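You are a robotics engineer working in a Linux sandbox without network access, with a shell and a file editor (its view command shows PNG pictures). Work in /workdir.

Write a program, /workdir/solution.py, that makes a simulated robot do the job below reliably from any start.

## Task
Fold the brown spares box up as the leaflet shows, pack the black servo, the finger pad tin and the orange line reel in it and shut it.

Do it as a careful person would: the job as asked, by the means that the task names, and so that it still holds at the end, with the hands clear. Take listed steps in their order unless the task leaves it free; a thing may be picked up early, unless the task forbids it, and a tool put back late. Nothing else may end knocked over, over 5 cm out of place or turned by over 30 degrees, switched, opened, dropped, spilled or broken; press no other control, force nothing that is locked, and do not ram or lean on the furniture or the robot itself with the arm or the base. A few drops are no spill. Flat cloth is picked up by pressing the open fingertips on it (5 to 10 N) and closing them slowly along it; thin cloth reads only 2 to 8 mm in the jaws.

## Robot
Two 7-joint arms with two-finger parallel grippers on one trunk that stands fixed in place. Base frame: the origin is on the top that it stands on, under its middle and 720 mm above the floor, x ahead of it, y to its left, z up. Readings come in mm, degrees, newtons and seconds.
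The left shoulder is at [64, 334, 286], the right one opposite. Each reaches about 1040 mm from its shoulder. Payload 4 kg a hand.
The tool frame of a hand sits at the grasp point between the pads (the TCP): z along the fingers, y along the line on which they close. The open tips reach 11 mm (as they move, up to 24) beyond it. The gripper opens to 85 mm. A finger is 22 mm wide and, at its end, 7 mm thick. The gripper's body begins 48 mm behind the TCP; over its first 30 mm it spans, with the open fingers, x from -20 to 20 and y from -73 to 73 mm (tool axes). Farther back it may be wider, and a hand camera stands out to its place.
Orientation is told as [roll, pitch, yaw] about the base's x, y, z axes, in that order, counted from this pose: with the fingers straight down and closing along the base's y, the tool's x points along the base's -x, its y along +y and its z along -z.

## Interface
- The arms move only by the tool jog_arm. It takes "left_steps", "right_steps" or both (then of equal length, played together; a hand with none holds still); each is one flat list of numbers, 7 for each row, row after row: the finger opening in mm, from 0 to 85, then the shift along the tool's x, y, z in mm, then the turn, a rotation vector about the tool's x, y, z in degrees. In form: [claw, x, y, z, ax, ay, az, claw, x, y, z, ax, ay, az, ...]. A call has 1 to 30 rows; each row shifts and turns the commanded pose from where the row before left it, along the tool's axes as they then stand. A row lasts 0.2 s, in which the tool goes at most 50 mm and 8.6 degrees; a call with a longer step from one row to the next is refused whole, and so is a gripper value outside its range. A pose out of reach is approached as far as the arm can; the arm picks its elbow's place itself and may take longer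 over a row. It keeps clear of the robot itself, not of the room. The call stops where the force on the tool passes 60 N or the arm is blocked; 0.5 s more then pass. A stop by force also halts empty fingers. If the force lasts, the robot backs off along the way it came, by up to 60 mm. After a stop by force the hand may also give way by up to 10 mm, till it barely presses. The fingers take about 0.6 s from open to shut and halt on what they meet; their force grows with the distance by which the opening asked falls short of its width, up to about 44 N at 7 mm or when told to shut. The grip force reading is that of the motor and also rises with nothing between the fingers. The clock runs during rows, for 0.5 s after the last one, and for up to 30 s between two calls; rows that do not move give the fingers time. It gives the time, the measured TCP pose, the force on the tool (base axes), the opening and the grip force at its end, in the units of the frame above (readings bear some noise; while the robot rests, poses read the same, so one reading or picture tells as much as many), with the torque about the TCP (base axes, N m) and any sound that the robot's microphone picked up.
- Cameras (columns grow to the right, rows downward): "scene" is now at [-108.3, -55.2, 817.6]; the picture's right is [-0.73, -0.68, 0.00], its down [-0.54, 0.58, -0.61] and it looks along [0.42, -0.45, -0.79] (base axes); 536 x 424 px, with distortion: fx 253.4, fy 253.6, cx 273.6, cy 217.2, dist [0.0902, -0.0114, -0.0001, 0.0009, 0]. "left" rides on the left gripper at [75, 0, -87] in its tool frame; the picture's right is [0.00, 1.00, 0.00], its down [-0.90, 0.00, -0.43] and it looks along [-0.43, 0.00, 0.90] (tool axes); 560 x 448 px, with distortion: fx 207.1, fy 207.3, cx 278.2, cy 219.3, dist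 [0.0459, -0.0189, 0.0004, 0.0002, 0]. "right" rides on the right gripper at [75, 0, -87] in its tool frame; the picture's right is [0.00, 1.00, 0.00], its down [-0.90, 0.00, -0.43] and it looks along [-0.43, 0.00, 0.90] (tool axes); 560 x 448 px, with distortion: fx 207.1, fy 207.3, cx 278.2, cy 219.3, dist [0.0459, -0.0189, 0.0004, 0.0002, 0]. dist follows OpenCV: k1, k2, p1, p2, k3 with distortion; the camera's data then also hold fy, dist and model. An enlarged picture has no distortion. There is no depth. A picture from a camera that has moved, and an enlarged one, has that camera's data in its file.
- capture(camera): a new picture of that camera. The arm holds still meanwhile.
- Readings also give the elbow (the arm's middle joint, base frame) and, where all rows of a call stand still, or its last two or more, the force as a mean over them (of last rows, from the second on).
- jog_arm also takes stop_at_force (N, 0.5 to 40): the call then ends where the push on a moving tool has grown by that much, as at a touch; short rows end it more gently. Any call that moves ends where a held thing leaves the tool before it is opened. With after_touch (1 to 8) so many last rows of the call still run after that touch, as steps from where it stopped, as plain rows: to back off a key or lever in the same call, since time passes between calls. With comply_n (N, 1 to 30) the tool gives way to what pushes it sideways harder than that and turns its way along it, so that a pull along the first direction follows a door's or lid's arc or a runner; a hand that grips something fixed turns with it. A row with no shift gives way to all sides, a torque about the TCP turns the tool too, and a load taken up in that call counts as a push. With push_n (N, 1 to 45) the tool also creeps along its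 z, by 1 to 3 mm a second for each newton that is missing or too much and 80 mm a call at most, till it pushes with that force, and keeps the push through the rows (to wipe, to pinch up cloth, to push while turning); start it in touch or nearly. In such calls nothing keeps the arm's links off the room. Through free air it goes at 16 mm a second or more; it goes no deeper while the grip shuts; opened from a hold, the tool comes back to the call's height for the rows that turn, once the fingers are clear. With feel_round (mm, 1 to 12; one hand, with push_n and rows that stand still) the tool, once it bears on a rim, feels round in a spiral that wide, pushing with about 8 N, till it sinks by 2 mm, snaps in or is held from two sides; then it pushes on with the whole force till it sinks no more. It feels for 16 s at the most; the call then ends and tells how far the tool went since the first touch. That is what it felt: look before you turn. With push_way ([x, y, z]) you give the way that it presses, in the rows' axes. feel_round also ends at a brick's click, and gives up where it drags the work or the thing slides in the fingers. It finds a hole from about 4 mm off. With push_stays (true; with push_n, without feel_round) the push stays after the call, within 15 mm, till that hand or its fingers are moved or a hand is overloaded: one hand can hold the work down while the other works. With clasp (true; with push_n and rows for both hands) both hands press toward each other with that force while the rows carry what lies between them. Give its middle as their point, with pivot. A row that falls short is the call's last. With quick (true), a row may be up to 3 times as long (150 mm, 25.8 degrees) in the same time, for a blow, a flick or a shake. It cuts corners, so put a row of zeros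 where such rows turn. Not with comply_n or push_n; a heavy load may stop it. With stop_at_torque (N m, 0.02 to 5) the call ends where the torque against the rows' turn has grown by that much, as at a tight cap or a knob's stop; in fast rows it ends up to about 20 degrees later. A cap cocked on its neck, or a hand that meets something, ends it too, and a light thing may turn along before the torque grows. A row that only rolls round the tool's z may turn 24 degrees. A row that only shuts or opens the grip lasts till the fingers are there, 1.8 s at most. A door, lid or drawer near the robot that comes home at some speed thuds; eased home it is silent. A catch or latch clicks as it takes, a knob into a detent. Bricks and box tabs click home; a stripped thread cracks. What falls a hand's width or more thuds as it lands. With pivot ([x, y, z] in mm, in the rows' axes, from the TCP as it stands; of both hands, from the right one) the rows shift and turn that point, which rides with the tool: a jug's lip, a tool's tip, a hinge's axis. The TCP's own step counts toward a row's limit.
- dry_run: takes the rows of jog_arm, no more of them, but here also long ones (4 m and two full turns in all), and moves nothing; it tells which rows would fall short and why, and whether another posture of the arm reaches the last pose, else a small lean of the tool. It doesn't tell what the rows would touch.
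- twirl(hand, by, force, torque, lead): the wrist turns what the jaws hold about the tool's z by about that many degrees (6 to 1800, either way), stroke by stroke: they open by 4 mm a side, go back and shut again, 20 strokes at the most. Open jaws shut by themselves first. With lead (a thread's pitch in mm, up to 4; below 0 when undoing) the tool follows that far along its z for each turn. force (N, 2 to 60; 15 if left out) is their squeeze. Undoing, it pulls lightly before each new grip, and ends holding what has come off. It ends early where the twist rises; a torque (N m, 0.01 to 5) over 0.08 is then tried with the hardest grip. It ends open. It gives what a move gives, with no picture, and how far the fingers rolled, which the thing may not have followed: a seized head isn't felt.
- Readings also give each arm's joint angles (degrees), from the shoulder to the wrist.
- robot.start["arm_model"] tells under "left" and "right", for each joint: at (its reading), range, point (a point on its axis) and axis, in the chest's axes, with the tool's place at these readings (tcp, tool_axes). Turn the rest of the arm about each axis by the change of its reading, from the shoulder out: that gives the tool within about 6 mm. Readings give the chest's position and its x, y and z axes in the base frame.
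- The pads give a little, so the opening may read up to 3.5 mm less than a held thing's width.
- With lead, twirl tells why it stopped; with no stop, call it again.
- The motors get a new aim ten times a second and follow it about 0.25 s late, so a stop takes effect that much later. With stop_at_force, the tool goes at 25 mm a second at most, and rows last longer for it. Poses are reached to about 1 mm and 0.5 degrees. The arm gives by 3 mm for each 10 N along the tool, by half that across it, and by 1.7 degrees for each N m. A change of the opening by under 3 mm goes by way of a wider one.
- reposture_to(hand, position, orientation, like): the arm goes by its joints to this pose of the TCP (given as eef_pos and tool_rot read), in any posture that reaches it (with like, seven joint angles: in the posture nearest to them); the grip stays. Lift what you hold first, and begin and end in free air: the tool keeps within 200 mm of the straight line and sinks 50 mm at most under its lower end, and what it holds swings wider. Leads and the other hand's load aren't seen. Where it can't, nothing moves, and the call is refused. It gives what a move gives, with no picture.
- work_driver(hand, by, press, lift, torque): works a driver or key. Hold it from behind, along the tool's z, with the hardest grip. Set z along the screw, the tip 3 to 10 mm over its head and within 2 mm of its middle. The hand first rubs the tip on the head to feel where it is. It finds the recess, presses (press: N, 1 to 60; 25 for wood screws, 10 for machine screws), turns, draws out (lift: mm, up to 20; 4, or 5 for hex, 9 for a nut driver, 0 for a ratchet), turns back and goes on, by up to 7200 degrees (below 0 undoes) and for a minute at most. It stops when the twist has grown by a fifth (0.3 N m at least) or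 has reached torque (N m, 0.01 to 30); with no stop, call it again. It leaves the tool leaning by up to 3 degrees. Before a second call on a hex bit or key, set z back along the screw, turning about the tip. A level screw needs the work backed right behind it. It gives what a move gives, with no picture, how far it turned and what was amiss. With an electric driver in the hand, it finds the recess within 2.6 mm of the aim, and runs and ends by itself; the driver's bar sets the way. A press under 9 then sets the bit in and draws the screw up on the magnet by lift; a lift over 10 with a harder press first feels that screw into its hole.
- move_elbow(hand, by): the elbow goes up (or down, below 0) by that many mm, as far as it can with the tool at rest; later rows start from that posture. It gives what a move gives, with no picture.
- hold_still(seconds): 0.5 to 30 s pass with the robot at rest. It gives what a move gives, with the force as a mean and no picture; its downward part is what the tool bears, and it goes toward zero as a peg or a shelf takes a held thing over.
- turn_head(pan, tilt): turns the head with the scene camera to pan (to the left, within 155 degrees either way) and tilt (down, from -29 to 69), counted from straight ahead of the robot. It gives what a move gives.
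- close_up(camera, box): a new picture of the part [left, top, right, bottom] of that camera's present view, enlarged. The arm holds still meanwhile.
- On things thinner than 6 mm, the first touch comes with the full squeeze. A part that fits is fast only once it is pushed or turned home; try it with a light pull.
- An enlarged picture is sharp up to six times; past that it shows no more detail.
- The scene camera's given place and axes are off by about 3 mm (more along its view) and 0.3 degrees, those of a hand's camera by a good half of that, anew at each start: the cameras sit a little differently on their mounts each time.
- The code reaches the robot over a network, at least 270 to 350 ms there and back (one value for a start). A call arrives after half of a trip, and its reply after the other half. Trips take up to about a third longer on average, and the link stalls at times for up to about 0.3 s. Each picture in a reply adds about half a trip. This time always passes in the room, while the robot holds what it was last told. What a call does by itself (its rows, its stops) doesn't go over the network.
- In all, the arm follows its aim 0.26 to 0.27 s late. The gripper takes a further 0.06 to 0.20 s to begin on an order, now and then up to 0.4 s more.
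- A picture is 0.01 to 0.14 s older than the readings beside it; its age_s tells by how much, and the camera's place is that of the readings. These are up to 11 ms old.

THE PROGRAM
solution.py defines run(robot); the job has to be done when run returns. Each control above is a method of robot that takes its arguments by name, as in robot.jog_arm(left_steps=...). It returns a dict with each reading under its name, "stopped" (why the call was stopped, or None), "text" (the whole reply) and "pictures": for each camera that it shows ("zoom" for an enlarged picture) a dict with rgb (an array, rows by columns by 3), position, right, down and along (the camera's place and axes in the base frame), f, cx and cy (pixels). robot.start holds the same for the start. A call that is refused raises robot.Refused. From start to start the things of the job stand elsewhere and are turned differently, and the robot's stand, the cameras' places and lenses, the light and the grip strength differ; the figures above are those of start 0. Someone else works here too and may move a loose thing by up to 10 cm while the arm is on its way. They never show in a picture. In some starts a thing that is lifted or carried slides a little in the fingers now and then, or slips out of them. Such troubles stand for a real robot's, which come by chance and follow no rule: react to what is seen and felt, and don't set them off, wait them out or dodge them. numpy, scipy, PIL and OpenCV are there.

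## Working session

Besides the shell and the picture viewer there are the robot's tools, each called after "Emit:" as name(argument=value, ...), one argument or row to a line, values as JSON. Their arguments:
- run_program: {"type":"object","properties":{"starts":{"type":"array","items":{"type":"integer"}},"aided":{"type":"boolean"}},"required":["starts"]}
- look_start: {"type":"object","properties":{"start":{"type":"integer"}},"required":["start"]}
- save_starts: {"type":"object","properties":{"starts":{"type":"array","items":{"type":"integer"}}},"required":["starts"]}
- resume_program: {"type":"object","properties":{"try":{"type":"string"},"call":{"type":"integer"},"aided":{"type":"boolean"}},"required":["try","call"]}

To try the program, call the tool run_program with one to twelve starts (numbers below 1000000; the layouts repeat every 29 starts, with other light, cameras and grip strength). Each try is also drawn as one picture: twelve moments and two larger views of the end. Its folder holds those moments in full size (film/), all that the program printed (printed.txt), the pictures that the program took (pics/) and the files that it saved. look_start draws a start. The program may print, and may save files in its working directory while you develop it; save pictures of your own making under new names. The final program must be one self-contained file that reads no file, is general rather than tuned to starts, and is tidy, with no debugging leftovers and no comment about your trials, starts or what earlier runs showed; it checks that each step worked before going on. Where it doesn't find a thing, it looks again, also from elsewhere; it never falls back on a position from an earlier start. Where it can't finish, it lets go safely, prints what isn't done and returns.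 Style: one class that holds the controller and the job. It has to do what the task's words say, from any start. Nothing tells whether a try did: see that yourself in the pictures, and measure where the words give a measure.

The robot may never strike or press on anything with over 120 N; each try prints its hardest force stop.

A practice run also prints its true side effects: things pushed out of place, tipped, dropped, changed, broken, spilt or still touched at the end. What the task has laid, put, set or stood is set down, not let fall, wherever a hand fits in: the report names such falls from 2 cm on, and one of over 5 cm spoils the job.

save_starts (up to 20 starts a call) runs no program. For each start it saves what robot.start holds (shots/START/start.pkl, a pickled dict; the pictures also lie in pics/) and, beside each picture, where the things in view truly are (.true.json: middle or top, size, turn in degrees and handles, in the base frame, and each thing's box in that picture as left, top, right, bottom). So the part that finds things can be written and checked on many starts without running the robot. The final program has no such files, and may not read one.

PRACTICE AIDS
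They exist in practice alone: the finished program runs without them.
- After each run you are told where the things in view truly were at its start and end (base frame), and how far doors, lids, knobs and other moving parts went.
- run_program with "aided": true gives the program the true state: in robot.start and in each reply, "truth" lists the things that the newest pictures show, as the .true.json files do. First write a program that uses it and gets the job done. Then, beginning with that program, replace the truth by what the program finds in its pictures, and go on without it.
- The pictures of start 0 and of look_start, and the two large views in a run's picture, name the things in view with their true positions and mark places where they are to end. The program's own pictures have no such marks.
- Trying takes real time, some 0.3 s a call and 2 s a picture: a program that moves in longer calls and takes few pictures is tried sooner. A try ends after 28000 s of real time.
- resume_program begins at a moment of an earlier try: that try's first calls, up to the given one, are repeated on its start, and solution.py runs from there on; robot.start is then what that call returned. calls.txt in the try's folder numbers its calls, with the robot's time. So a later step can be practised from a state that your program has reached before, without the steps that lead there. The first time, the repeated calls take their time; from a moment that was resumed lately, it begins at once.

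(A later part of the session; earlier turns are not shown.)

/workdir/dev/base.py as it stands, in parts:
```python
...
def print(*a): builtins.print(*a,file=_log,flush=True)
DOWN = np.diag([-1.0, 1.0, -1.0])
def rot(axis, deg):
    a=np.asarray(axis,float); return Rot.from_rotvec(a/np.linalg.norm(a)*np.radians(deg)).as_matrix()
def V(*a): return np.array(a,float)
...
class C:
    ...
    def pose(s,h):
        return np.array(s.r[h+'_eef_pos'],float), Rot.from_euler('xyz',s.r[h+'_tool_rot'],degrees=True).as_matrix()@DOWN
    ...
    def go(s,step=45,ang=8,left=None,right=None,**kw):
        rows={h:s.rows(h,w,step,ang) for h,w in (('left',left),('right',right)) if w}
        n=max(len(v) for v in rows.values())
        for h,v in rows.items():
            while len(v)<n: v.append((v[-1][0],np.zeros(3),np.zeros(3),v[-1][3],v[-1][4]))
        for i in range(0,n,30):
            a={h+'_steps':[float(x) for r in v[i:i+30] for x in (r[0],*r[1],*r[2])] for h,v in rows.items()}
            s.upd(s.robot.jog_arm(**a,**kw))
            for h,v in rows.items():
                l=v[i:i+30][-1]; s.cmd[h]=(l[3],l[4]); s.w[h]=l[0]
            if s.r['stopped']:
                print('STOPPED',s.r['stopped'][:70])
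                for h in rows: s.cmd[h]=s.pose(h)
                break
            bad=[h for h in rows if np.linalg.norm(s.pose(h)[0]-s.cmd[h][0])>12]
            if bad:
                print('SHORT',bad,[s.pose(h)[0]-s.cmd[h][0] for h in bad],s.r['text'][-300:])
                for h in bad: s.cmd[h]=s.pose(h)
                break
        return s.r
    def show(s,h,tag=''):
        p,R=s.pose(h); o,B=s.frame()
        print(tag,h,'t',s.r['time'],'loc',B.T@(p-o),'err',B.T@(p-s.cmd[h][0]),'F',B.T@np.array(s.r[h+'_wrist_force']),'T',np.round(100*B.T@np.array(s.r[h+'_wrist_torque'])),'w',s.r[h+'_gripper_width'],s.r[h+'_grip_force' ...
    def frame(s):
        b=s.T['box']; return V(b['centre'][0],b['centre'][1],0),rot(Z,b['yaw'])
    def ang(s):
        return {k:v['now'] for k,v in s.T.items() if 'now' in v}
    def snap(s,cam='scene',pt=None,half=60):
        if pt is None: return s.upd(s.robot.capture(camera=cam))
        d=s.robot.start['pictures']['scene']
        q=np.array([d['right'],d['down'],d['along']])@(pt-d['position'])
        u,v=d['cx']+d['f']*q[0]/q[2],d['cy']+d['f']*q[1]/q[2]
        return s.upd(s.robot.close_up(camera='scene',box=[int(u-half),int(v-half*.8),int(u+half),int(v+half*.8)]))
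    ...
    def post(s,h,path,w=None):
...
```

```bash
cd /workdir; cat dev/sheet.py dev/ortho.py; ls -t dev/e*.py | head -3; cat $(ls -t dev/e*.py | head -1); ls start0/pics; ls shots/1 shots/1/pics
```

```text
import cv2,glob,numpy as np,sys
run=sorted(glob.glob('runs/*'))[-1] if len(sys.argv)<2 or sys.argv[1]=='-' else glob.glob(f'runs/{sys.argv[1]}*')[0]
f=[x for x in sorted(glob.glob(run+'/pics/*.png')) if '/000_' not in x]
if len(sys.argv)>2: f=eval('f['+sys.argv[2]+']')
n=int(sys.argv[3]) if len(sys.argv)>3 else (3 if len(f)<=9 else 4)
w,h=(536,424) if n<=3 else (1800//n,int(1800//n*.79))
ims=[]
for x in f:
    im=cv2.resize(cv2.imread(x),(w,h),interpolation=cv2.INTER_AREA); cv2.putText(im,x.split('/')[-1][:-4],(4,16),0,.5,(0,255,255)); ims.append(im)
while len(ims)%n: ims.append(np.zeros_like(ims[0]))
cv2.imwrite('/tmp/a.png',np.vstack([np.hstack(ims[i:i+n]) for i in range(0,len(ims),n)])); print(run,len(f))
import cv2,json,glob,numpy as np,sys
def load(f):
    d=json.load(open(f[:-4]+'.json')); d['bgr']=cv2.imread(f); return d
def proj(d,P):
    Q=(P-np.array(d['position']))@np.array([d['right'],d['down'],d['along']]).T
    x=Q[...,0]/Q[...,2];y=Q[...,1]/Q[...,2]
    if 'dist' in d:
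        k1,k2,p1,p2,k3=d['dist'];r2=x*x+y*y;s=1+k1*r2+k2*r2*r2+k3*r2**3
        x,y=x*s+2*p1*x*y+p2*(r2+2*x*x),y*s+p1*(r2+2*y*y)+2*p2*x*y
    return x*d['f']+d['cx'],y*d.get('fy',d['f'])+d['cy']
if __name__=='__main__':
    S=3
    a=np.radians(4.2);B=np.array([[np.cos(a),-np.sin(a),0],[np.sin(a),np.cos(a),0],[0,0,1]]);o=np.array([261,147,0])
    # image: columns = box y, rows = box x
    ys=np.arange(-220,390,1/S);xs=np.arange(-160,160,1/S)
    P=np.stack(np.broadcast_arrays(xs[:,None],ys[None,:],3.2),-1)@B.T+o
    out=np.zeros(P.shape[:2]+(3,),np.uint8);best=np.full(P.shape[:2],1e9)
    for f in sorted(glob.glob('runs/004_start8/pics/*.png')):
        if '000_' in f: continue
        d=load(f);u,v=proj(d,P)
        ok=(u>1)&(v>1)&(u<d['bgr'].shape[1]-2)&(v<d['bgr'].shape[0]-2)
        if 'dist' in d: ok&=v<255
        im=cv2.remap(d['bgr'],u.astype('f4'),v.astype('f4'),cv2.INTER_LINEAR)
        sc=np.linalg.norm(P[...,:2]-d['position'][:2],axis=-1)+(500 if 'dist' in d else 0)
        ok&=(sc<best)&(im.max(-1)>30)
        out[ok]=im[ok];best[ok]=sc[ok]
    out=cv2.convertScaleAbs(out,alpha=1.4)
    for y in range(-200,390,20):
        c=int((y+220)*S);cv2.line(out,(c,0),(c,15),(255,255,255));cv2.putText(out,str(y),(c-12,28),0,.4,(255,255,255))
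    for x in range(-140,160,20):
        c=int((x+160)*S);cv2.line(out,(0,c),(15,c),(255,255,255));cv2.putText(out,str(x),(18,c+4),0,.4,(255,255,255))
    cv2.imwrite('/tmp/a.png',out)
dev/e4.py
dev/e2.py
dev/e3.py
def run(robot):
    c=C(robot); t0=time.time()
    o,B=c.frame(); W=lambda x,y,z:o+B@V(x,y,z)
    for n,dst in (('black servo',V(330,-470,0)),('orange line reel',V(420,-400,0)),('finger pad tin',V(480,-300,0))):
        t=c.T[n]; p=V(*t['centre'][:2],0); R=rot(Z,(t['yaw']+90)%180-90 if 'servo' in n else 0)@DOWN
        L=rot(Y,-20) if np.hypot(p[0]-64,p[1]+334)<260 else np.eye(3)
        R=L.T@R
        c.post('right',[(p+V(0,0,150),R),(p+V(0,0,25),R),(dst+V(0,0,25),R)])
        robot.close_up(camera='right',box=[220,170,340,290])
        c.go(right=[(p+V(0,0,60),R,80)]); c.go(right=[(p+V(0,0,27),R,80)],step=10); c.go(right=[(p+V(0,0,27),R,0)]*2); c.show('right',n)
        c.go(right=[(p+V(0,0,70),R,0),(dst+V(0,0,70),R,0)],step=30); c.go(right=[(dst+V(0,0,27),R,0)],step=10); c.go(right=[(dst+V(0,0,27),R,80)]*2+[(dst+V(0,0,120),R,80)])
    R=B@rot(Z,90)@DOWN
    c.go(right=[(*c.cmd['right'],0)])
    c.post('right',[(W(0,0,200),R),(W(0,0,20),R),(V(220,-30,20),R)])
    c.go(right=[(W(0,0,45),R,0)]); c.go(right=[(W(0,0,25),R,0)],step=4); c.snap(); c.show('right')
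    c.go(right=[(V(210,40,25),R,0)],step=10); c.show('right')
    c.go(right=[(V(220,-30,25),R,0)],step=10); c.show('right')
    c.go(right=[(V(220,-30,200),R,85)])
    Rc=rot(Y,90+25.5)@DOWN
    for pos in (V(300,-200,150),):
        c.post('right',[(pos,rot(Z,-25)@Rc)])
        robot.capture(camera='right')
        robot.close_up(camera='right',box=[180,100,380,260])
    c.post('right',[(V(330,-200,200),DOWN)])
    c.snap()
000_left.json
000_left.png
000_right.json
000_right.png
000_scene.json
000_scene.png
shots/1:
pics
start.pkl

shots/1/pics:
000_left.json
000_left.png
000_left.true.json
000_right.json
000_right.png
000_right.true.json
000_scene.json
000_scene.png
000_scene.true.json
```

View /workdir/start0/pics/000_scene.png

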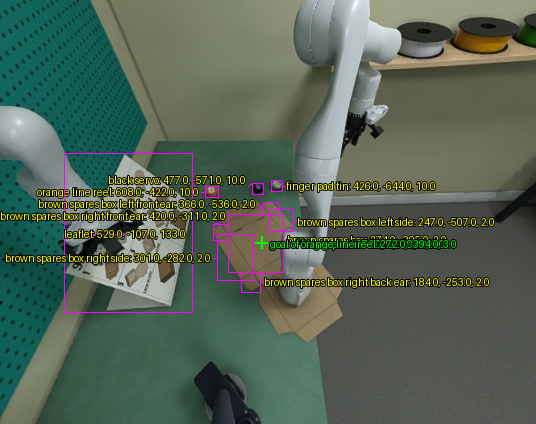

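```bash
cd /workdir; cat shots/0/pics/000_scene.true.json | head -c 5000; ls pics; ls runs/003_start5 runs/003_start5/pics
```

```text
{"time_s": 0.0, "things": [{"name": "brown spares box", "centre": [274.0, -395.0, 2.0], "size": [183.0, 193.0, 3.0], "yaw": 76.0, "tilt": 0, "foot_top_z": [0.0, 3.0], "box": [228, 214, 283, 272]}, {"name": "black servo", "centre": [477.0, -571.0, 10.0], "size": [54.0, 41.0, 20.0], "yaw": -32.0, "tilt": 0, "foot_top_z": [0.0, 20.0], "box": [252, 183, 263, 194]}, {"name": "brown spares box inside", "top": [272.0, -394.0, 3.0], "size": [156.0, 156.0], "yaw": 76.0}, {"name": "finger pad tin", "centre": [426.0, -644.0, 10.0], "size": [49.0, 49.0, 19.0], "yaw": 170.0, "tilt": 0, "foot_top_z": [0.0, 19.0], "box": [271, 180, 282, 191]}, {"name": "orange line reel", "centre": [608.0, -422.0, 10.0], "size": [50.0, 50.0, 19.0], "yaw": 155.0, "tilt": 0, "foot_top_z": [0.0, 19.0], "box": [205, 186, 218, 197]}, {"name": "leaflet", "centre": [529.0, -107.0, 133.0], "size": [420.0, 193.0, 265.0], "yaw": -44.0, "tilt": 0, "foot_top_z": [0.0, 265.0], "box": [64, 153, 192, 312]}, {"name": "brown spares box left side", "centre": [247.0, -507.0, 2.0], "moves": "turns", "axis": [-0.97, 0.24, 0.0], "pivot": [253.0, -483.0, 2.0], "now": 0.0, "shut_open": [90.0, 0.0], "box": [269, 209, 293, 231]}, {"name": "brown spares box left front ear", "centre": [366.0, -536.0, 2.0], "handles": [[390.0, -532.0, 2.0]], "moves": "turns", "axis": [-0.24, -0.97, 0.0], "pivot": [337.0, -530.0, 2.0], "now": -0.0, "shut_open": [90.0, 0.0], "box": [262, 202, 278, 214]}, {"name": "brown spares box right side", "centre": [301.0, -282.0, 2.0], "moves": "turns", "axis": [0.97, -0.24, 0.0], "pivot": [296.0, -306.0, 2.0], "now": 0.0, "shut_open": [90.0, 0.0], "box": [217, 234, 253, 280]},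 {"name": "brown spares box left back ear", "centre": [130.0, -479.0, 2.0], "handles": [[111.0, -464.0, 2.0]], "moves": "turns", "axis": [0.24, 0.97, 0.0], "pivot": [156.0, -486.0, 2.0], "now": 0.0, "shut_open": [90.0, 0.0]}, {"name": "brown spares box right front ear", "centre": [420.0, -311.0, 2.0], "handles": [[442.0, -320.0, 2.0]], "moves": "turns", "axis": [-0.24, -0.97, 0.0], "pivot": [392.0, -303.0, 2.0], "now": -0.0, "shut_open": [90.0, 0.0], "box": [213, 224, 228, 240]}, {"name": "brown spares box right back ear", "centre": [184.0, -253.0, 2.0], "handles": [[163.0, -253.0, 2.0]], "moves": "turns", "axis": [0.24, 0.97, 0.0], "pivot": [211.0, -259.0, 2.0], "now": 0.0, "shut_open": [90.0, 0.0], "box": [241, 272, 260, 292]}]}runs/003_start5:
calls.txt
film
film.png
pics
printed.txt
solution.py

runs/003_start5/pics:
000_left.json
000_left.png
000_right.json
000_right.png
000_scene.json
000_scene.png
002_zoom.json
002_zoom.png
003_zoom.json
003_zoom.png
004_zoom.json
004_zoom.png
005_zoom.json
005_zoom.png
006_zoom.json
006_zoom.png
007_zoom.json
007_zoom.png
008_zoom.json
008_zoom.png
010_zoom.json
010_zoom.png
011_zoom.json
011_zoom.png
```

```bash
cd /workdir; python dev/sheet.py 003; cat runs/003_start5/solution.py | tail -30
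```

```text
runs/003_start5 9
import numpy as np, cv2, json
def run(robot):
    print(json.dumps(robot.start.get('truth'),default=str))
    # move the right hand aside
    r=robot.jog_arm(left_steps=[85,0,40,-30,0,0,0]*5)
    print(r['text'])
    print(r.keys())
    for box in ([160,80,290,190],[165,85,225,135],[215,85,280,135],[165,115,225,160],[215,115,280,160],[165,140,280,190],[155,170,325,280],[230,180,320,270],[155,170,245,260]):
        r=robot.close_up(camera='scene',box=box)
        print(r['text'])
        print({k:(v if k!='rgb' else v.shape) for k,v in r['pictures']['zoom'].items()})
```

View /tmp/a.png

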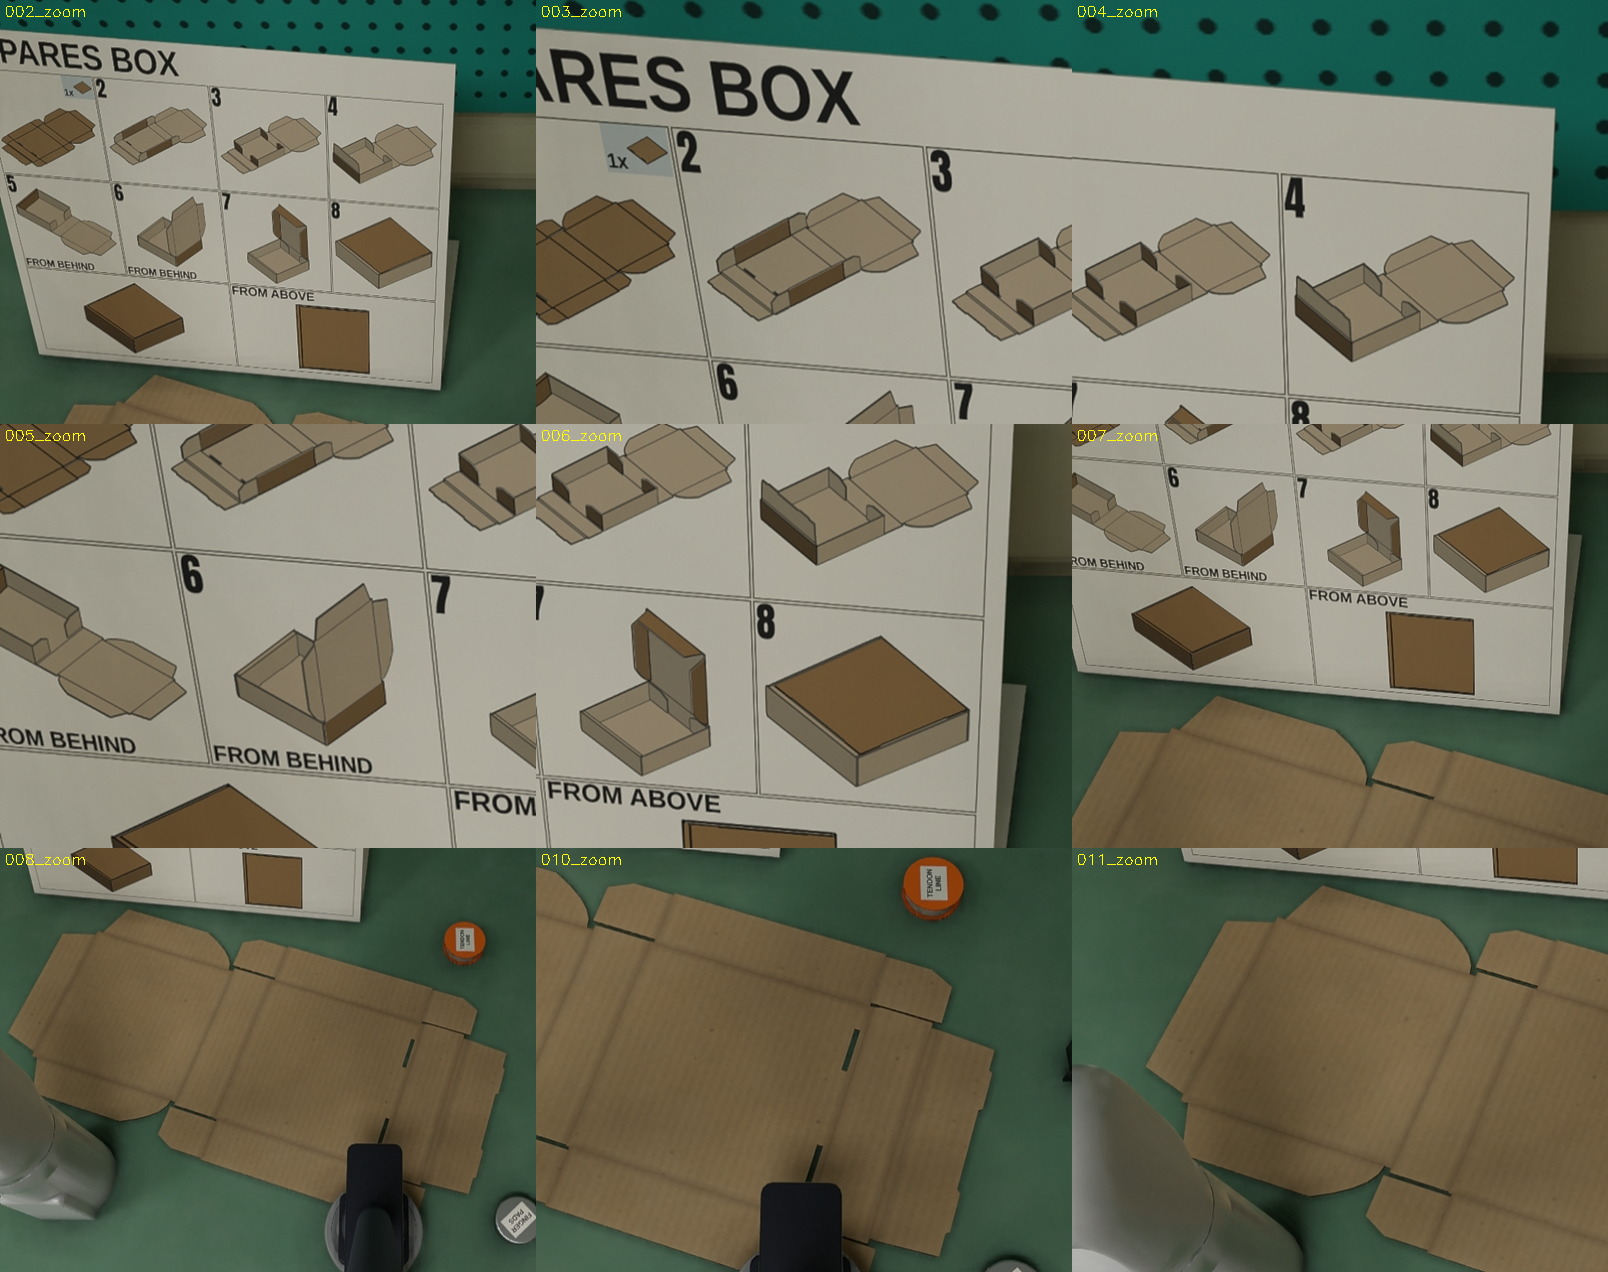

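```bash
cd /workdir; cat dev/e2.py; cat dev/e3.py; for r in 010 011 012 013 014; do echo == $r; cut -c1-190 runs/${r}*/log.txt 2>/dev/null | head -24; done
```

```text
def run(robot):
    c=C(robot); t0=time.time()
    o,B=c.frame(); W=lambda x,y,z:o+B@V(x,y,z)
    h='right'
    def still(tag,n=2):
        c.go(**{h:[(*c.cmd[h],c.w[h])]*n}); c.show(h,tag)
    RR=B@rot(X,4)@DOWN
    RL=B@rot(X,-10)@rot(Z,-90)@DOWN
    c.go(left=[(*c.cmd['left'],0)])
    c.post('left',[(W(111,60,200),RL),(W(111,60,20),RL)])
    c.post('right',[(W(111,-130,200),RR),(W(111,-130,20),RR),(W(111,-60,50),RR)])
    c.go(left=[(W(111,60,45),RL,0)]); c.go(left=[(W(111,60,21),RL,0)],step=4); c.show('left')
    w=80;push=3.5
    def arc(a): t=np.radians(a); return tip(W(111,-93.3-(59.7-push)*np.cos(t),(59.7-push)*np.sin(t)+.5),RR,w,-1)
    c.go(right=[tip(W(111,-158,20),RR,w,-1)]*3);c.go(right=[tip(W(111,-158,.5),RR,w,-1),arc(0)],step=3); still('push')
    a0=0
    for lim in (5,10,20,30,40,50):
        c.go(right=[arc(a) for a in np.arange(a0+1,lim+.1,1)]); still(lim); a0=lim
        if c.ang()['right front ear']<lim-12: break
    c.snap(pt=W(100,-100,0),half=50)
    p,R=c.cmd[h]
    c.go(right=[(p+B@V(0,-30,0),R,w)],step=3); still('free')
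    c.upd(robot.hold_still(seconds=5)); c.show(h,'later')
    if c.ang()['right front ear']<10: return
    a=np.radians(c.ang()['right front ear'])
    c.go(right=[tip(W(111,-165,3),RR,w,-1)],step=10)
    RR=B@rot(X,30)@DOWN
    c.go(right=[tip(W(111,-165,8),RR,w,-1)],step=10)
    for y,z in ((-135,10),(-120,14),(-108,20),(-97,25),(-85,25),(-75,25),(-65,20)):
        c.go(right=[tip(W(111,y,z),RR,w,-1)],step=4); still('held')
        c.go(right=[tip(W(111,y-35,z),RR,w,-1)],step=8); c.show(h,'  free')
    c.upd(robot.hold_still(seconds=20)); c.show(h,'later')
    c.snap(pt=W(100,-100,0),half=50)
    print(time.time()-t0)
def run(robot):
    c=C(robot); t0=time.time()
    c.post('right',[(V(380,-300,300),DOWN)])
    c.post('left',[(V(330,100,330),rot(Z,-90)@rot(Y,25.5)@DOWN)])
    p,R=c.pose('left'); cam=p+R@V(75,0,-87); print(cam)
    for name,RR in (('side',rot(X,90)@rot(Z,90)@DOWN),('face',rot(X,90)@DOWN)):
        tcp=cam+V(0,-10,-230)
        c.post('right',[(tcp,RR)])
        for w in (0,40):
            c.go(right=[(tcp,RR,w)]*4); c.show('right')
            robot.close_up(camera='left',box=[200,160,360,280])
            robot.close_up(camera='left',box=[250,190,310,240])
== 010
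post right [114.1 -30.3  78.3 106.5  29.9  81.6 137.6] margin 25.0 elbow 652.2812844674187
posted right t 3.8 loc [ -47.5 -581.1  343.4] err [ 9.  17.5 43.4] F [-0.   0.5  0.1] w 85.3 {} [259.0, 289.0, 2.0] 17.0 0
post left [  55.1   20.3    2.7   82.8   14.4   97.4 -143.1] margin 19.611418888173823 elbow 680.3698874604942
posted left t 7.8 loc [  13.  -201.8  330.1] err [ 0.3 -0.3  0.1] F [-0.1 -0.1  0.6] w 85.5 {} [259.0, 289.0, 2.0] 17.0 0
[330.5 130.4 440.8]
post right [  21.7   56.3   -7.3  131.9 -116.4   88.1    9.9] margin 13.096575150491221 elbow 519.6621921075674
posted right t 16.2 loc [  19.3 -182.3  210.5] err [ 0.2 -0.2 -0.3] F [ 0.5  0.8 -0.1] w 85.3 {} [259.0, 289.0, 2.0] 17.0 0
 right t 18.4 loc [  19.1 -182.3  210.7] err [ 0.1 -0.1 -0.1] F [-0.4 -0.5  0.3] w 0.0 {} [259.0, 289.0, 2.0] 17.0 0
 right t 21.4 loc [  19.1 -182.3  210.6] err [ 0.1 -0.1 -0.2] F [-0.2 -0.6  0.5] w 40.1 {} [259.0, 289.0, 2.0] 17.0 0
post right [  16.2   57.5  -14.7  131.7 -115.9   82.3  -77.2] margin 13.27641785962787 elbow 513.2459687048673
posted right t 27.8 loc [  18.9 -182.2  210.9] err [-0.2 -0.1  0.1] F [ 0.  -0.2 -0.4] w 40.1 {} [259.0, 289.0, 2.0] 17.0 0
 right t 29.8 loc [  18.8 -182.1  210.9] err [-0.3 -0.   0.1] F [ 0.7 -0.4  0.3] w 0.0 {} [259.0, 289.0, 2.0] 17.0 0
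 right t 32.7 loc [  18.8 -182.1  211. ] err [-0.3 -0.   0.2] F [-0.5  0.1  0.1] w 40.2 {} [259.0, 289.0, 2.0] 17.0 0
== 011
post left [ -16.1   31.6  -78.8  103.3 -152.9  -75.7   29. ] margin 17.679662070205 elbow 563.0997334817376
posted left t 12.8 loc [120.   29.7 250. ] err [ 0.  -0.3  0. ] F [-0.  -0.6  0.8] w 0.0 {} [200.0, 107.0, 2.0] -9.0 0
post right [  76.9    8.     8.7  122.4   -7.7   35.3 -161.8] margin 10.81262911592313 elbow 626.7366144257369
posted right t 16.4 loc [-10.  -79.6 200.4] err [0.  0.4 0.4] F [-0.3  0.2 -1. ] w 0.0 {} [200.0, 107.0, 2.0] -9.0 0
 left t 20.3 loc [115.3  30.2  20.4] err [0.4 0.2 0.5] F [-0.7 -0.  -0.3] w 70.5 {} [200.0, 107.0, 2.0] -9.0 0
 right t 20.3 loc [ -0.4 -69.8  28.4] err [-0.4  0.2  7.4] F [-2.9 -3.1 20. ] w 0.0 {} [200.0, 107.0, 2.0] -9.0 0
push left t 25.3 loc [106.3  30.2  20.3] err [2.2 0.2 0.4] F [ 3.4 -1.   0.1] w 70.7 {} [200.0, 107.0, 2.0] -9.0 0
2 left t 26.6 loc [106.   30.3  21.4] err [ 1.9  0.3 -0.2] F [ 4.7  0.2 -1.2] w 71.3 {'right side': 2} [200.0, 107.0, 2.0] -9.0 0
4 left t 27.8 loc [105.7  30.5  23. ] err [ 1.7  0.5 -0.3] F [ 4.3  2.4 -1.4] w 71.3 {'right side': 4} [200.0, 107.0, 2.0] -9.0 0
6 left t 29.1 loc [105.5  30.4  24. ] err [ 1.7  0.4 -1. ] F [ 4.8  0.6 -1.8] w 71.3 {'right side': 4} [200.0, 107.0, 2.0] -9.0 0
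8 left t 30.3 loc [105.3  30.1  26. ] err [ 1.6  0.1 -0.7] F [ 5.5  1.7 -1.8] w 71.3 {'right side': 6} [200.0, 107.0, 2.0] -9.0 0
12 left t 32.0 loc [103.4  30.3  29.8] err [ 0.3  0.3 -0.3] F [ 0.4 -0.5  0.7] w 70.5 {} [200.0, 107.0, 2.0] -9.0 0
push left t 37.1 loc [105.2  30.   19.6] err [ 3.6  0.  -0.3] F [7.  0.8 1.5] w 71.4 {} [200.0, 107.0, 2.0] -9.0 0
2 left t 38.4 loc [105.9  27.9  20.8] err [ 2.7  0.5 -0.8] F [ 7.8  1.  -0.1] w 71.4 {'right side': 1} [199.0, 108.0, 2.0] -8.0 0
4 left t 39.7 loc [106.2  28.2  21.9] err [ 3.1  0.8 -1.4] F [ 5.5  1.  -0.7] w 71.4 {'right side': 2} [199.0, 108.0, 2.0] -8.0 0
6 left t 40.9 loc [105.6  28.7  23.5] err [ 2.6  1.3 -1.5] F [ 5.8  0.8 -0.7] w 71.4 {'right side': 4} [199.0, 108.0, 2.0] -8.0 0
8 left t 42.2 loc [105.3  28.7  25.3] err [ 2.5  1.4 -1.4] F [ 6.8  1.3 -0.7] w 71.4 {'right side': 6} [199.0, 108.0, 2.0] -8.0 0
12 left t 43.8 loc [101.4  27.   28.6] err [-0.9 -0.4 -1.5] F [0.7 0.2 0.5] w 70.3 {} [199.0, 108.0, 2.0] -8.0 0
== 012
post left [ -16.1   31.6  -78.8  103.3 -152.9  -75.7   29. ] margin 17.679662070205 elbow 563.0997334817376
posted left t 12.9 loc [119.6  30.3 250.1] err [-0.4  0.3  0.1] F [-0.  -0.6  0.8] w 0.0 {} [200.0, 107.0, 2.0] -9.0 0
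post right [  76.9    8.     8.7  122.4   -7.7   35.3 -161.8] margin 10.81262911592313 elbow 626.7366144257369
posted right t 16.5 loc [-10.9 -79.6 200.3] err [-0.9  0.4  0.3] F [-0.2 -0.2  0. ] w 0.0 {} [200.0, 107.0, 2.0] -9.0 0
(3, 4, 10, 0) left t 24.5 loc [99.8 10.4 14.8] err [2.4 0.4 0.7] F [ 4.9 -0.5 -0.2] w 80.9 {} [200.0, 107.0, 2.0] -9.0 0
  up left t 26.0 loc [91.8  7.8 36.9] err [-0.9  0.2  0.2] F [ 0.7  0.5 -0.6] w 80.2 {} [199.0, 108.0, 2.0] -8.0 0
(3, 4, 5, 0) left t 30.1 loc [99.9 10.4 14.6] err [2.5 0.4 0.5] F [ 5.2 -0.7  0. ] w 81.4 {} [199.0, 108.0, 2.0] -8.0 0
  up left t 32.1 loc [93.   8.9 36.5] err [ 0.5 -0.2 -0.2] F [ 0.7  0.5 -0.5] w 79.9 {} [198.0, 109.0, 2.0] -8.0 0
(3, 4, 2, 0) left t 36.2 loc [100.2   9.9  15.2] err [ 2.8 -0.1  1.1] F [ 6.   1.1 -1.3] w 81.5 {} [198.0, 109.0, 2.0] -8.0 0
  up left t 40.1 loc [93.1 10.5 36.6] err [ 0.7  0.3 -0.1] F [-1.1 -1.   0.4] w 79.9 {} [197.0, 109.0, 2.0] -8.0 0
(3, 6, 5, 0) left t 44.4 loc [99.9  7.7 15.2] err [4.2 0.4 1.1] F [ 8.1  0.9 -0.7] w 81.5 {'right side': 1} [197.0, 110.0, 2.0] -7.0 0
  up left t 46.5 loc [91.5  7.5 37.1] err [ 0.5 -0.1  1.4] F [ 0.4 -0.3  0.2] w 80.0 {} [196.0, 110.0, 2.0] -7.0 0
(3, 2.5, 5, 0) left t 50.6 loc [100.2   9.8  16.2] err [ 1.2 -0.2  2.1] F [ 4.3 -1.6 -0.7] w 80.9 {'right side': 2} [196.0, 110.0, 2.0] -7.0 0
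  up left t 52.6 loc [93.3 10.1 38.6] err [0.6 0.1 1.2] F [ 0.  -0.3  0.5] w 80.3 {} [196.0, 110.0, 2.0] -7.0 0
(3, 4, 3, 1) left t 56.8 loc [100.1   8.4  15.4] err [ 2.6 -0.6  1.3] F [ 4.8  1.3 -2. ] w 80.8 {'right side': 1} [196.0, 111.0, 2.0] -7.0 0
  up left t 59.6 loc [89.2  8.5 17.9] err [ 0.  -0.5  2.9] F [-1.9  1.   4.8] w 83.1 {'right side': 1} [196.0, 111.0, 2.0] -7.0 0
(3, 4, 1.5, 1) left t 65.3 loc [101.2   8.8  17.6] err [ 3.7 -1.2  3.5] F [3.2 0.2 4.3] w 81.6 {'right side': 1} [196.0, 111.0, 2.0] -7.0 0
  up left t 70.2 loc [90.6  6.5 19. ] err [ 1.4 -1.9  4. ] F [-2.1 -0.6  4.6] w 83.3 {} [196.0, 111.0, 2.0] -6.0 0
84.67849063873291
== 013
post right [ 41.9  26.3 -19.9  85.    6.2  71.3  19. ] margin 25.0 elbow 582.5248192619683
posted right t 9.2 loc [120.4 -29.6 249.8] err [ 0.4  0.4 -0.2] F [-0.2 -0.1 -0.1] T [-2. -0. -1.] w 85.0 0.0 {} [200.0, 107.0, 2.0] -9.0 0
down right t 15.8 loc [112.5 -30.4  17.6] err [ 0.7 -0.4  5.3] F [ 0.9 -2.7 11.3] T [-1. -9. -5.] w 69.9 4.6 {} [200.0, 107.0, 2.0] -9.0 0
pinch right t 18.7 loc [111.8 -29.9  19.3] err [4.1 0.3 5.1] F [ 3.3 -3.6 10.7] T [ -9. -29. -11.] w 63.7 4.2 {} [201.0, 107.0, 2.0] -9.0 0
1 right t 21.4 loc [109.5 -29.3  19.1] err [2.  0.8 4.4] F [ 2.2 -1.3  9.8] T [-5.  2.  2.] w 63.7 3.7 {} [201.0, 107.0, 2.0] -9.0 0
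2 right t 24.6 loc [109.1 -29.3  19.3] err [1.9 0.9 4. ] F [ 2.8 -2.1  8.4] T [-5. 29.  3.] w 64.1 5.2 {} [201.0, 107.0, 2.0] -9.0 0
3 right t 27.3 loc [108.9 -29.2  19.9] err [2.  0.9 4.1] F [ 2.5 -1.3  9. ] T [-3. 27.  2.] w 63.7 5.2 {'right side': 2} [201.0, 107.0, 2.0] -9.0 0
4 right t 30.0 loc [108.6 -29.3  20.4] err [2.1 0.9 4.1] F [ 2.1 -0.6  8.7] T [-0. 32.  8.] w 63.7 5.6 {'right side': 3} [201.0, 107.0, 2.0] -9.0 0
6 right t 33.1 loc [108.1 -28.7  21.4] err [1.3 1.3 4. ] F [ 1.9 -0.8  8.2] T [-1. 29. -3.] w 63.7 5.3 {'right side': 5} [200.0, 107.0, 2.0] -9.0 0
STOPPED stopped in row 4 (right hand): the held thing left the tool; the comma
8 right t 36.3 loc [105.6 -29.9  22.2] err [-0.2  0.1 -0.1] F [0.5 0.3 2.3] T [-1.  5.  3.] w 61.8 0.4 {} [200.0, 108.0, 2.0] -9.0 0
10 right t 39.4 loc [102.9 -29.2  22. ] err [-2.6  1.8  2.6] F [-2.5 -0.5  7.5] T [-2. 23.  6.] w 63.8 3.2 {} [200.0, 108.0, 2.0] -9.0 0
down right t 48.2 loc [115.3 -30.3  16.8] err [ 3.3 -0.3  7.8] F [ 2.3 -3.8 16.9] T [-12.  -6.   5.] w 71.6 6.6 {} [199.0, 108.0, 2.0] -9.0 0
pinch right t 51.1 loc [110.7 -29.7  19.7] err [4.7 0.6 8.3] F [ 4.3 -4.9 18.6] T [ -9. -33. -15.] w 61.4 6.9 {} [201.0, 108.0, 2.0] -9.0 0
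1 right t 53.8 loc [109.9 -29.7  19.8] err [4.2 0.6 7.8] F [ 4.  -3.6 16.8] T [-4. -6.  0.] w 62.1 6.7 {} [201.0, 108.0, 2.0] -9.0 0
2 right t 56.7 loc [109.9 -29.3  19.4] err [3.6 0.9 6.9] F [ 4.1 -1.6 13.3] T [-3. 36.  4.] w 62.3 8.0 {} [200.0, 108.0, 2.0] -9.0 0
3 right t 59.4 loc [109.7 -30.1  19.5] err [3.5 1.  6.5] F [ 4.6 -3.  14.4] T [-2. 43.  6.] w 62.6 8.9 {'right side': 1} [200.0, 109.0, 2.0] -9.0 0
4 right t 62.7 loc [109.2 -29.9  20.7] err [3.4 1.3 7.2] F [ 3.2 -1.8 13.5] T [ 1. 40.  7.] w 62.1 8.7 {'right side': 3} [200.0, 109.0, 2.0] -9.0 0
6 right t 65.8 loc [108.3 -30.   21.3] err [3.2 1.1 6.7] F [ 5.2 -1.9 14.5] T [ 4. 46.  8.] w 62.9 10.5 {'right side': 5} [200.0, 109.0, 2.0] -9.0 0
8 right t 68.9 loc [108.2 -29.6  22.4] err [2.8 1.3 6.8] F [ 3.7 -1.3 13. ] T [-3. 44.  4.] w 62.2 9.4 {'right side': 7} [199.0, 109.0, 2.0] -9.0 0
10 right t 72.0 loc [107.5 -29.4  23.3] err [2.9 1.5 6.8] F [ 3.9 -1.9 12.4] T [ 4. 48.  9.] w 62.2 9.9 {'right side': 9} [199.0, 109.0, 2.0] -9.0 0
STOPPED stopped in row 8 (right hand): the held thing left the tool; the comma
14 right t 76.4 loc [ 95.3 -29.1  25.4] err [-1.9  0.8  2.1] F [-2.1  0.2  7. ] T [ 0. 24.  1.] w 60.5 2.2 {} [202.0, 109.0, 2.0] -9.0 0
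94.94874572753906
== 014
post right [ 41.9  26.3 -19.9  85.    6.2  71.3  19. ] margin 25.0 elbow 582.5248192619683
posted right t 9.2 loc [119.7 -29.7 250.2] err [-0.3  0.3  0.2] F [-0.2 -0.1 -0.1] T [-2. -0. -1.] w 85.0 0.0 {} [200.0, 107.0, 2.0] -9.0 0
SHORT ['right'] [array([ 4. , -0.8, 13.7])] right_joint angles: [45.1, 45.9, -14.7, 101.3, 11.7, 35.8, 15.7]
right_elbow: [279.8, -120.8, 579.7]
right joints allow a turn about the tool's z of: [250.0, -200.0]
chest position: [-0.1, 0.0, 285.7]
chest axes: [[1.0, 0.0, 0.0003], [0.0, 1.0, 0.0], [-0.0003, 0.0, 1.0]]
head pan, tilt: [-5.0, 66.0]
down right t 16.8 loc [116.2 -30.2  15.4] err [0. 0. 0.] F [ 3.8 -7.5 26.9] T [-22.  16.   4.] w 74.3 13.3 {} [200.0, 107.0, 2.0] -9.0 0
pinch right t 19.7 loc [110.4 -29.9   7.5] err [3.6 1.4 2.6] F [ 7.  -8.9 32. ] T [-10. -24.   0.] w 87.6 20.1 {'right side': 1} [202.0, 108.0, 2.0] -9.0 0
4 right t 23.6 loc [111.2 -29.4   6.9] err [ 4.6  1.8 -0.1] F [ 9.2 -5.8 27.8] T [ -5. -58.  -9.] w 85.6 18.8 {} [201.0, 108.0, 2.0] -9.0 0
STOPPED stopped in row 3 (right hand): the held thing left the tool; the comma
8 right t 28.1 loc [111.7 -29.7  17. ] err [0. 0. 0.] F [-2.1  0.1  4.3] T [-2.  6.  3.] w 58.8 1.7 {} [198.0, 109.0, 2.0] -9.0 0
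10 right t 31.2 loc [110.9 -29.7  16.1] err [3.5 1.9 6.3] F [ 1.5 -0.9 16.7] T [-11. -36.  -2.] w 60.1 4.4 {} [198.0, 109.0, 2.0] -9.0 0
free right t 34.8 loc [111.6 -28.9  38. ] err [ 0.7  0.4 -1.8] F [-0.2  0.3  0.2] T [ 1. -1.  1.] w 67.9 0.0 {} [195.0, 109.0, 2.0] -10.0 0
post left [ -72.1  -15.4 -104.3  122.1  161.8  -55.4   77.9] margin 8.466311574164699 elbow 619.5291725011324
posted left t 49.4 loc [ 50.3  19.9 200.2] err [ 0.3 -0.1  0.2] F [-0.3  0.   0.6] T [-3. -2. -1.] w 0.0 22.1 {} [195.0, 109.0, 2.0] -10.0 0
 left t 53.3 loc [50.  20.1 26.5] err [-0.   0.1  6.5] F [-2.8  0.1 22.1] T [ 6.  6. -3.] w 0.0 19.1 {} [195.0, 109.0, 2.0] -10.0 0
on card right t 58.3 loc [  -0.1 -119.6   26.6] err [-0.1  0.4  1.1] F [ 1.1 -2.3  9.1] T [-6. -0. -1.] w 0.1 18.7 {} [195.0, 109.0, 2.0] -10.0 0
slide right t 59.9 loc [  -0.2 -120.    26.6] err [-0.2  4.   1.1] F [-0.2  3.9  7.1] T [10.  3. -1.] w 0.1 19.1 {} [195.0, 109.0, 2.0] -10.0 0
slide right t 61.6 loc [  -0.8 -124.5   26.9] err [-0.8  3.5  1.4] F [-0.2  3.8  6.7] T [8. 3. 0.] w 0.1 18.8 {} [195.0, 109.0, 2.0] -10.0 0
slide right t 63.2 loc [  -0.4 -127.9   26.8] err [-0.4  4.1  1.3] F [-0.5  2.9  6.7] T [6. 3. 6.] w 0.1 19.2 {} [195.0, 109.0, 2.0] -10.0 0
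push right t 70.9 loc [   0.  -159.6   13.6] err [ 0.  -3.2 -1. ] F [-0.2 -4.7  6.7] T [-40.   5.   3.] w 82.7 4.5 {} [195.0, 109.0, 2.0] -10.0 0
1 right t 74.0 loc [   0.2 -158.9   14.3] err [ 0.2 -2.5 -2.1] F [-1.2 -2.4  4.8] T [-22.   4.  -4.] w 81.2 2.9 {} [195.0, 109.0, 2.0] -10.0 0
```

```bash
cd /workdir; python - <<'E'
s=open('dev/base.py').read()
s=s.replace("np.linalg.norm(s.pose(h)[0]-s.cmd[h][0])>12]","np.linalg.norm(s.pose(h)[0]-s.cmd[h][0])>35 or 'short' in s.r['text'].lower()]")
open('dev/base.py','w').write(s)
E
cat > dev/e5.py <<'E'
def run(robot):
    c=C(robot); t0=time.time()
    o,B=c.frame(); W=lambda x,y,z:o+B@V(x,y,z)
    h,g='left','right'
    def still(tag,n=3):
        c.go(**{h:[(*c.cmd[h],c.w[h])]*n}); c.show(h,tag)
    RG=B@rot(Y,-15)@rot(Z,90)@DOWN
    RP=B@rot(Y,1)@DOWN
    c.go(left=[(*c.cmd['left'],0)],right=[(*c.cmd['right'],0)])
    def T(p,R,off=(0,0)): return (p-R@V(off[0],off[1],24.2),R,0)
    c.post(h,[T(W(150,0,200),RP),T(W(150,0,0),RP),T(W(60,0,0),RP)])
    c.post(g,[T(W(-55,0,150),RG),T(W(-55,0,0),RG)])
    c.go(**{g:[T(W(-55,0,15),RG)]}); c.go(**{g:[T(W(-55,0,-10),RG)]},step=4); c.show(g,'hold')
    def P(x,z): return T(W(x,0,z),RP,(11,0))
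    for push in (14,24):
        def arc(a): t=np.radians(a); return P(91.5+(49.2-push)*np.cos(t)-push*0,.7+49.2*np.sin(t)-push*.2*np.sin(t))
        c.go(**{h:[P(147,15)]}); c.go(**{h:[P(147,.7)]},step=4); still('down')
        c.go(**{h:[arc(0)]},step=3); still('push'); c.show(g,'   ')
        a0=0
        for lim in (4,8,12,16,20,26,32,40):
            c.go(**{h:[arc(a) for a in np.arange(a0+2,lim+.1,2)]}); still(lim); a0=lim
            if c.ang()['right side']<lim-10: break
        c.show(g,'   ')
        c.snap(pt=W(100,0,0),half=50)
        p,R=c.cmd[h]
        c.go(**{h:[(p+B@V(45,0,3),R,0)]},step=5); still('free')
        if c.ang()['right side']>6: break
    print(time.time()-t0)
E
cat dev/base.py dev/kin.py dev/e5.py > solution.py
```

```text
(no output)
```

Emit:
run_program(
  starts=[16],
  aided=true,
)

```text
start 16: the program ran to its end; ended at 85 s after 49 calls; force stops 0; side effects: kit box is still touched; picture: runs/017_start16/film.png
truly, at the start (base frame, mm): brown spares box middle [200.0, 107.0, 2.0], turned -9.0 degrees; black servo middle [229.0, -231.0, 10.0], turned -113.0 degrees; brown spares box inside top [200.0, 108.0, 3.0], turned -9.0 degrees; finger pad tin middle [404.0, -256.0, 10.0], turned 76.0 degrees; orange line reel middle [218.0, -333.0, 10.0], turned -145.0 degrees; leaflet middle [510.0, 97.0, 133.0], turned -86.0 degrees; brown spares box right side middle [315.0, 88.0, 2.0], turned to 0.0 degrees (shut 90.0, open 0.0); brown spares box right front ear middle [295.0, -33.0, 2.0], turned to -0.0 degrees (shut 90.0, open 0.0); brown spares box right back ear middle [334.0, 208.0, 2.0], turned to 0.0 degrees (shut 90.0, open 0.0)
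truly, at the end (base frame, mm): brown spares box middle [190.0, 111.0, 2.0], turned -11.0 degrees; black servo middle [229.0, -231.0, 10.0], turned -113.0 degrees; brown spares box inside top [190.0, 112.0, 3.0], turned -11.0 degrees; finger pad tin middle [404.0, -256.0, 10.0], turned 76.0 degrees; orange line reel middle [218.0, -333.0, 10.0], turned -145.0 degrees; brown spares box left side middle [76.0, 132.0, 2.0], turned to 0.2 degrees (shut 90.0, open 0.0); brown spares box right side middle [303.0, 89.0, 10.0], turned to 19.2 degrees (shut 90.0, open 0.0); brown spares box back wall middle [212.0, 230.0, 2.0], turned to 0.1 degrees (shut 90.0, open 0.0); brown spares box left back ear middle [98.0, 251.0, 2.0], turned to 0.2 degrees (shut 90.0, open 0.0); brown spares box front wall middle [167.0, -8.0, 2.0], turned to 0.0 degrees (shut 90.0, open 0.0); brown spares box left front ear middle [53.0, 12.0, 2.0], turned to 0.0 degrees (shut 90.0, open 0.0); leaflet middle [510.0, 97.0, 133.0], turned -86.0 degrees; brown spares box right back ear middle [325.0, 208.0, 10.0], turned to 0.0 degrees (shut 90.0, open 0.0); brown spares box right front ear middle [280.0, -31.0, 10.0], turned to -0.0 degrees (shut 90.0, open 0.0); brown spares box wall top middle [162.0, -36.0, 2.0], turned to -0.0 degrees (shut 90.0, open 0.0); brown spares box inner wall middle [157.0, -63.0, 2.0], turned to -0.0 degrees (shut 90.0, open 0.0)
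truly, parts that move: brown spares box right side turns from 90 (shut) to 0 (open) degrees: 0 at the start, 0 to 42.3 on the way, 19.2 at the end; brown spares box right front ear turns from 90 (shut) to 0 (open) degrees: -0 at the start, -0 to -0 on the way, -0 at the end; brown spares box right back ear turns from 90 (shut) to 0 (open) degrees: 0 at the start, 0 to 0 on the way, 0 at the end; brown spares box back wall turns from 90 (shut) to 0 (open) degrees: -0 at the start, -0 to 0.1 on the way, 0.1 at the end; brown spares box front wall turns from 90 (shut) to 0 (open) degrees: -0 at the start, -0 to 0.1 on the way, 0 at the end; brown spares box wall top turns from 90 (shut) to 0 (open) degrees: -0 at the start, -0 to -0 on the way, -0 at the end; brown spares box inner wall turns from 90 (shut) to 0 (open) degrees: 0 at the start, 0 to 0 on the way, -0 at the end; brown spares box right lid wing turns from 90 (shut) to 0 (open) degrees: 0 at the start, 0 to 0 on the way, -0 at the end
```

```bash
cd /workdir; cat $(ls -d runs/*|tail -1)/log.txt
```

```text
post left [ 25.7  16.6 -18.1 104.1   5.2  61.  143.3] margin 13.239245058367283 elbow 617.4011236808612
posted left t 5.4 loc [150.1  -0.  224.2] err [-0.4 -0.   0. ] F [-0.  -0.6  0.9] T [-2.  3.  1.] w 0.0 23.6 {} [200.0, 107.0, 2.0] -9.0 0
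post right [  73.6   31.3  -24.5   96.  -149.3  -62.7  -30.5] margin 25.0 elbow 581.3376827390096
posted right t 15.2 loc [-61.3   0.1 173.4] err [-0.   0.1  0. ] F [ 0.7 -0.5  0.2] T [-1. -1.  0.] w 0.0 23.5 {} [200.0, 107.0, 2.0] -9.0 0
hold right t 18.9 loc [-61.4  -0.2  26. ] err [-0.2 -0.2 12.6] F [-0.9 -7.4 25. ] T [-17.  -8.  -3.] w 0.0 23.1 {} [200.0, 107.0, 2.0] -9.0 0
down left t 23.9 loc [158.5   0.9  24.8] err [0.1 0.9 0.1] F [ 0.3 -0.1 -0.6] T [-2.  1.  4.] w 0.0 23.7 {} [200.0, 107.0, 2.0] -9.0 0
push left t 27.6 loc [151.6   1.3  26.2] err [8.2 0.  1.5] F [13.7  1.3  0.7] T [  3. -33.  -1.] w 0.0 19.0 {'right side': 2} [195.0, 109.0, 2.0] -10.0 0
    right t 27.6 loc [-59.9  -0.1  25.7] err [-3.9  2.1 12.3] F [-5.  -4.2 24.5] T [-12.   5.  -8.] w 0.0 23.1 {'right side': 2} [195.0, 109.0, 2.0] -10.0 0
4 left t 30.3 loc [151.    1.5  29.3] err [7.8 0.1 1.4] F [13.4  1.7 -1.5] T [  7. -31.   1.] w 0.0 18.7 {'right side': 6} [195.0, 109.0, 2.0] -10.0 0
8 left t 33.0 loc [150.6   1.5  31.4] err [7.6 0.2 0.2] F [11.9  1.4 -1.2] T [  1. -30.  -3.] w 0.0 18.9 {'right side': 8} [195.0, 109.0, 2.0] -10.0 0
12 left t 35.7 loc [150.    1.4  34.9] err [7.4 0.1 0.5] F [11.1  1.1 -0.9] T [  3. -33.  -2.] w 0.0 18.9 {'right side': 12} [195.0, 109.0, 2.0] -10.0 0
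16 left t 38.4 loc [149.2   1.6  38.1] err [7.2 0.3 0.6] F [11.  -0.6 -2.1] T [  2. -25.  -4.] w 0.0 18.8 {'right side': 15} [195.0, 109.0, 2.0] -10.0 0
20 left t 41.1 loc [148.2   1.4  40.5] err [ 7.   0.1 -0.1] F [11.1  0.  -1. ] T [  0. -29.   0.] w 0.0 19.3 {'right side': 17} [195.0, 109.0, 2.0] -10.0 0
26 left t 44.0 loc [140.3   1.5  45.3] err [0.5 0.2 0.3] F [-0.1  0.5  0.4] T [-2.  3.  0.] w 0.0 23.7 {'right side': 3} [195.0, 109.0, 2.0] -10.0 0
    right t 44.0 loc [-60.4   0.2  25.9] err [-4.4  2.4 12.5] F [-6.2 -3.3 23.9] T [-11.   6.   1.] w 0.0 23.3 {'right side': 3} [195.0, 109.0, 2.0] -10.0 0
free left t 48.9 loc [185.7   2.   48. ] err [ 0.9 -0.1 -0. ] F [-0.1 -0.5  0.5] T [ 1.  1. -2.] w 0.0 23.6 {'right side': 3} [195.0, 109.0, 2.0] -10.0 0
down left t 53.0 loc [164.3   1.2  24.9] err [ 0.6 -0.4  0.2] F [ 1.  -0.3  0.1] T [ 1.  1. -2.] w 0.0 23.4 {'right side': 3} [195.0, 109.0, 2.0] -10.0 0
push left t 57.5 loc [150.5   1.4  28. ] err [11.9 -1.   3.3] F [17.3  1.1  0.3] T [  2. -39.  -4.] w 0.0 18.8 {'right side': 7} [190.0, 111.0, 2.0] -11.0 0
    right t 57.5 loc [-57.8  -0.4  26.1] err [-7.1  3.7 12.7] F [-9.5 -1.9 23.3] T [-11.  14.  -4.] w 0.0 23.7 {'right side': 7} [190.0, 111.0, 2.0] -11.0 0
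4 left t 60.2 loc [150.1   1.2  30.2] err [11.6 -1.3  2.4] F [16.5  2.1  0.5] T [  5. -34.  -3.] w 0.0 18.8 {'right side': 9} [190.0, 111.0, 2.0] -11.0 0
8 left t 63.0 loc [150.3   1.2  34.1] err [11.  -1.4  3.2] F [15.7  2.3  0.6] T [  4. -38.   2.] w 0.0 18.7 {'right side': 14} [189.0, 111.0, 2.0] -11.0 0
12 left t 65.7 loc [149.7   1.5  36.4] err [10.6 -1.1  2.5] F [16.3  0.1 -0.5] T [  2. -35.   0.] w 0.0 19.1 {'right side': 17} [189.0, 111.0, 2.0] -11.0 0
16 left t 68.4 loc [148.5   1.2  39.2] err [ 9.9 -1.5  2.3] F [15.1  0.9 -0.8] T [ -0. -36.  -4.] w 0.0 18.9 {'right side': 20} [189.0, 111.0, 2.0] -11.0 0
20 left t 71.1 loc [147.3   1.1  42.9] err [ 9.2 -1.5  3. ] F [13.8  0.9  1.3] T [ -1. -29.  -2.] w 0.0 19.6 {'right side': 25} [189.0, 111.0, 2.0] -11.0 0
26 left t 74.0 loc [145.5   1.3  46.5] err [ 8.5 -1.3  2.3] F [13.5 -0.1  1.7] T [  0. -26.   1.] w 0.0 18.9 {'right side': 30} [189.0, 111.0, 2.0] -11.0 0
32 left t 76.9 loc [143.2   1.1  50.5] err [ 7.4 -1.4  2.3] F [11.6 -1.2  1.5] T [ -3. -23.  -1.] w 0.0 19.0 {'right side': 35} [189.0, 111.0, 2.0] -11.0 0
40 left t 80.0 loc [139.6   1.2  55.3] err [ 5.9 -1.3  2.1] F [ 8.2 -0.4  2.4] T [  0. -17.   2.] w 0.0 18.6 {'right side': 42} [189.0, 111.0, 2.0] -11.0 0
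    right t 80.0 loc [-57.1  -0.1  26.1] err [-7.5  3.9 12.7] F [-8.9 -1.  23. ] T [-11.  12.  -4.] w 0.0 23.7 {'right side': 42} [189.0, 111.0, 2.0] -11.0 0
free left t 84.8 loc [177.8   4.   56.8] err [0.1 0.2 0.6] F [-1.   0.  -0.5] T [-2. -0. -2.] w 0.0 23.2 {'right side': 19} [190.0, 111.0, 2.0] -11.0 0
113.6311252117157
```

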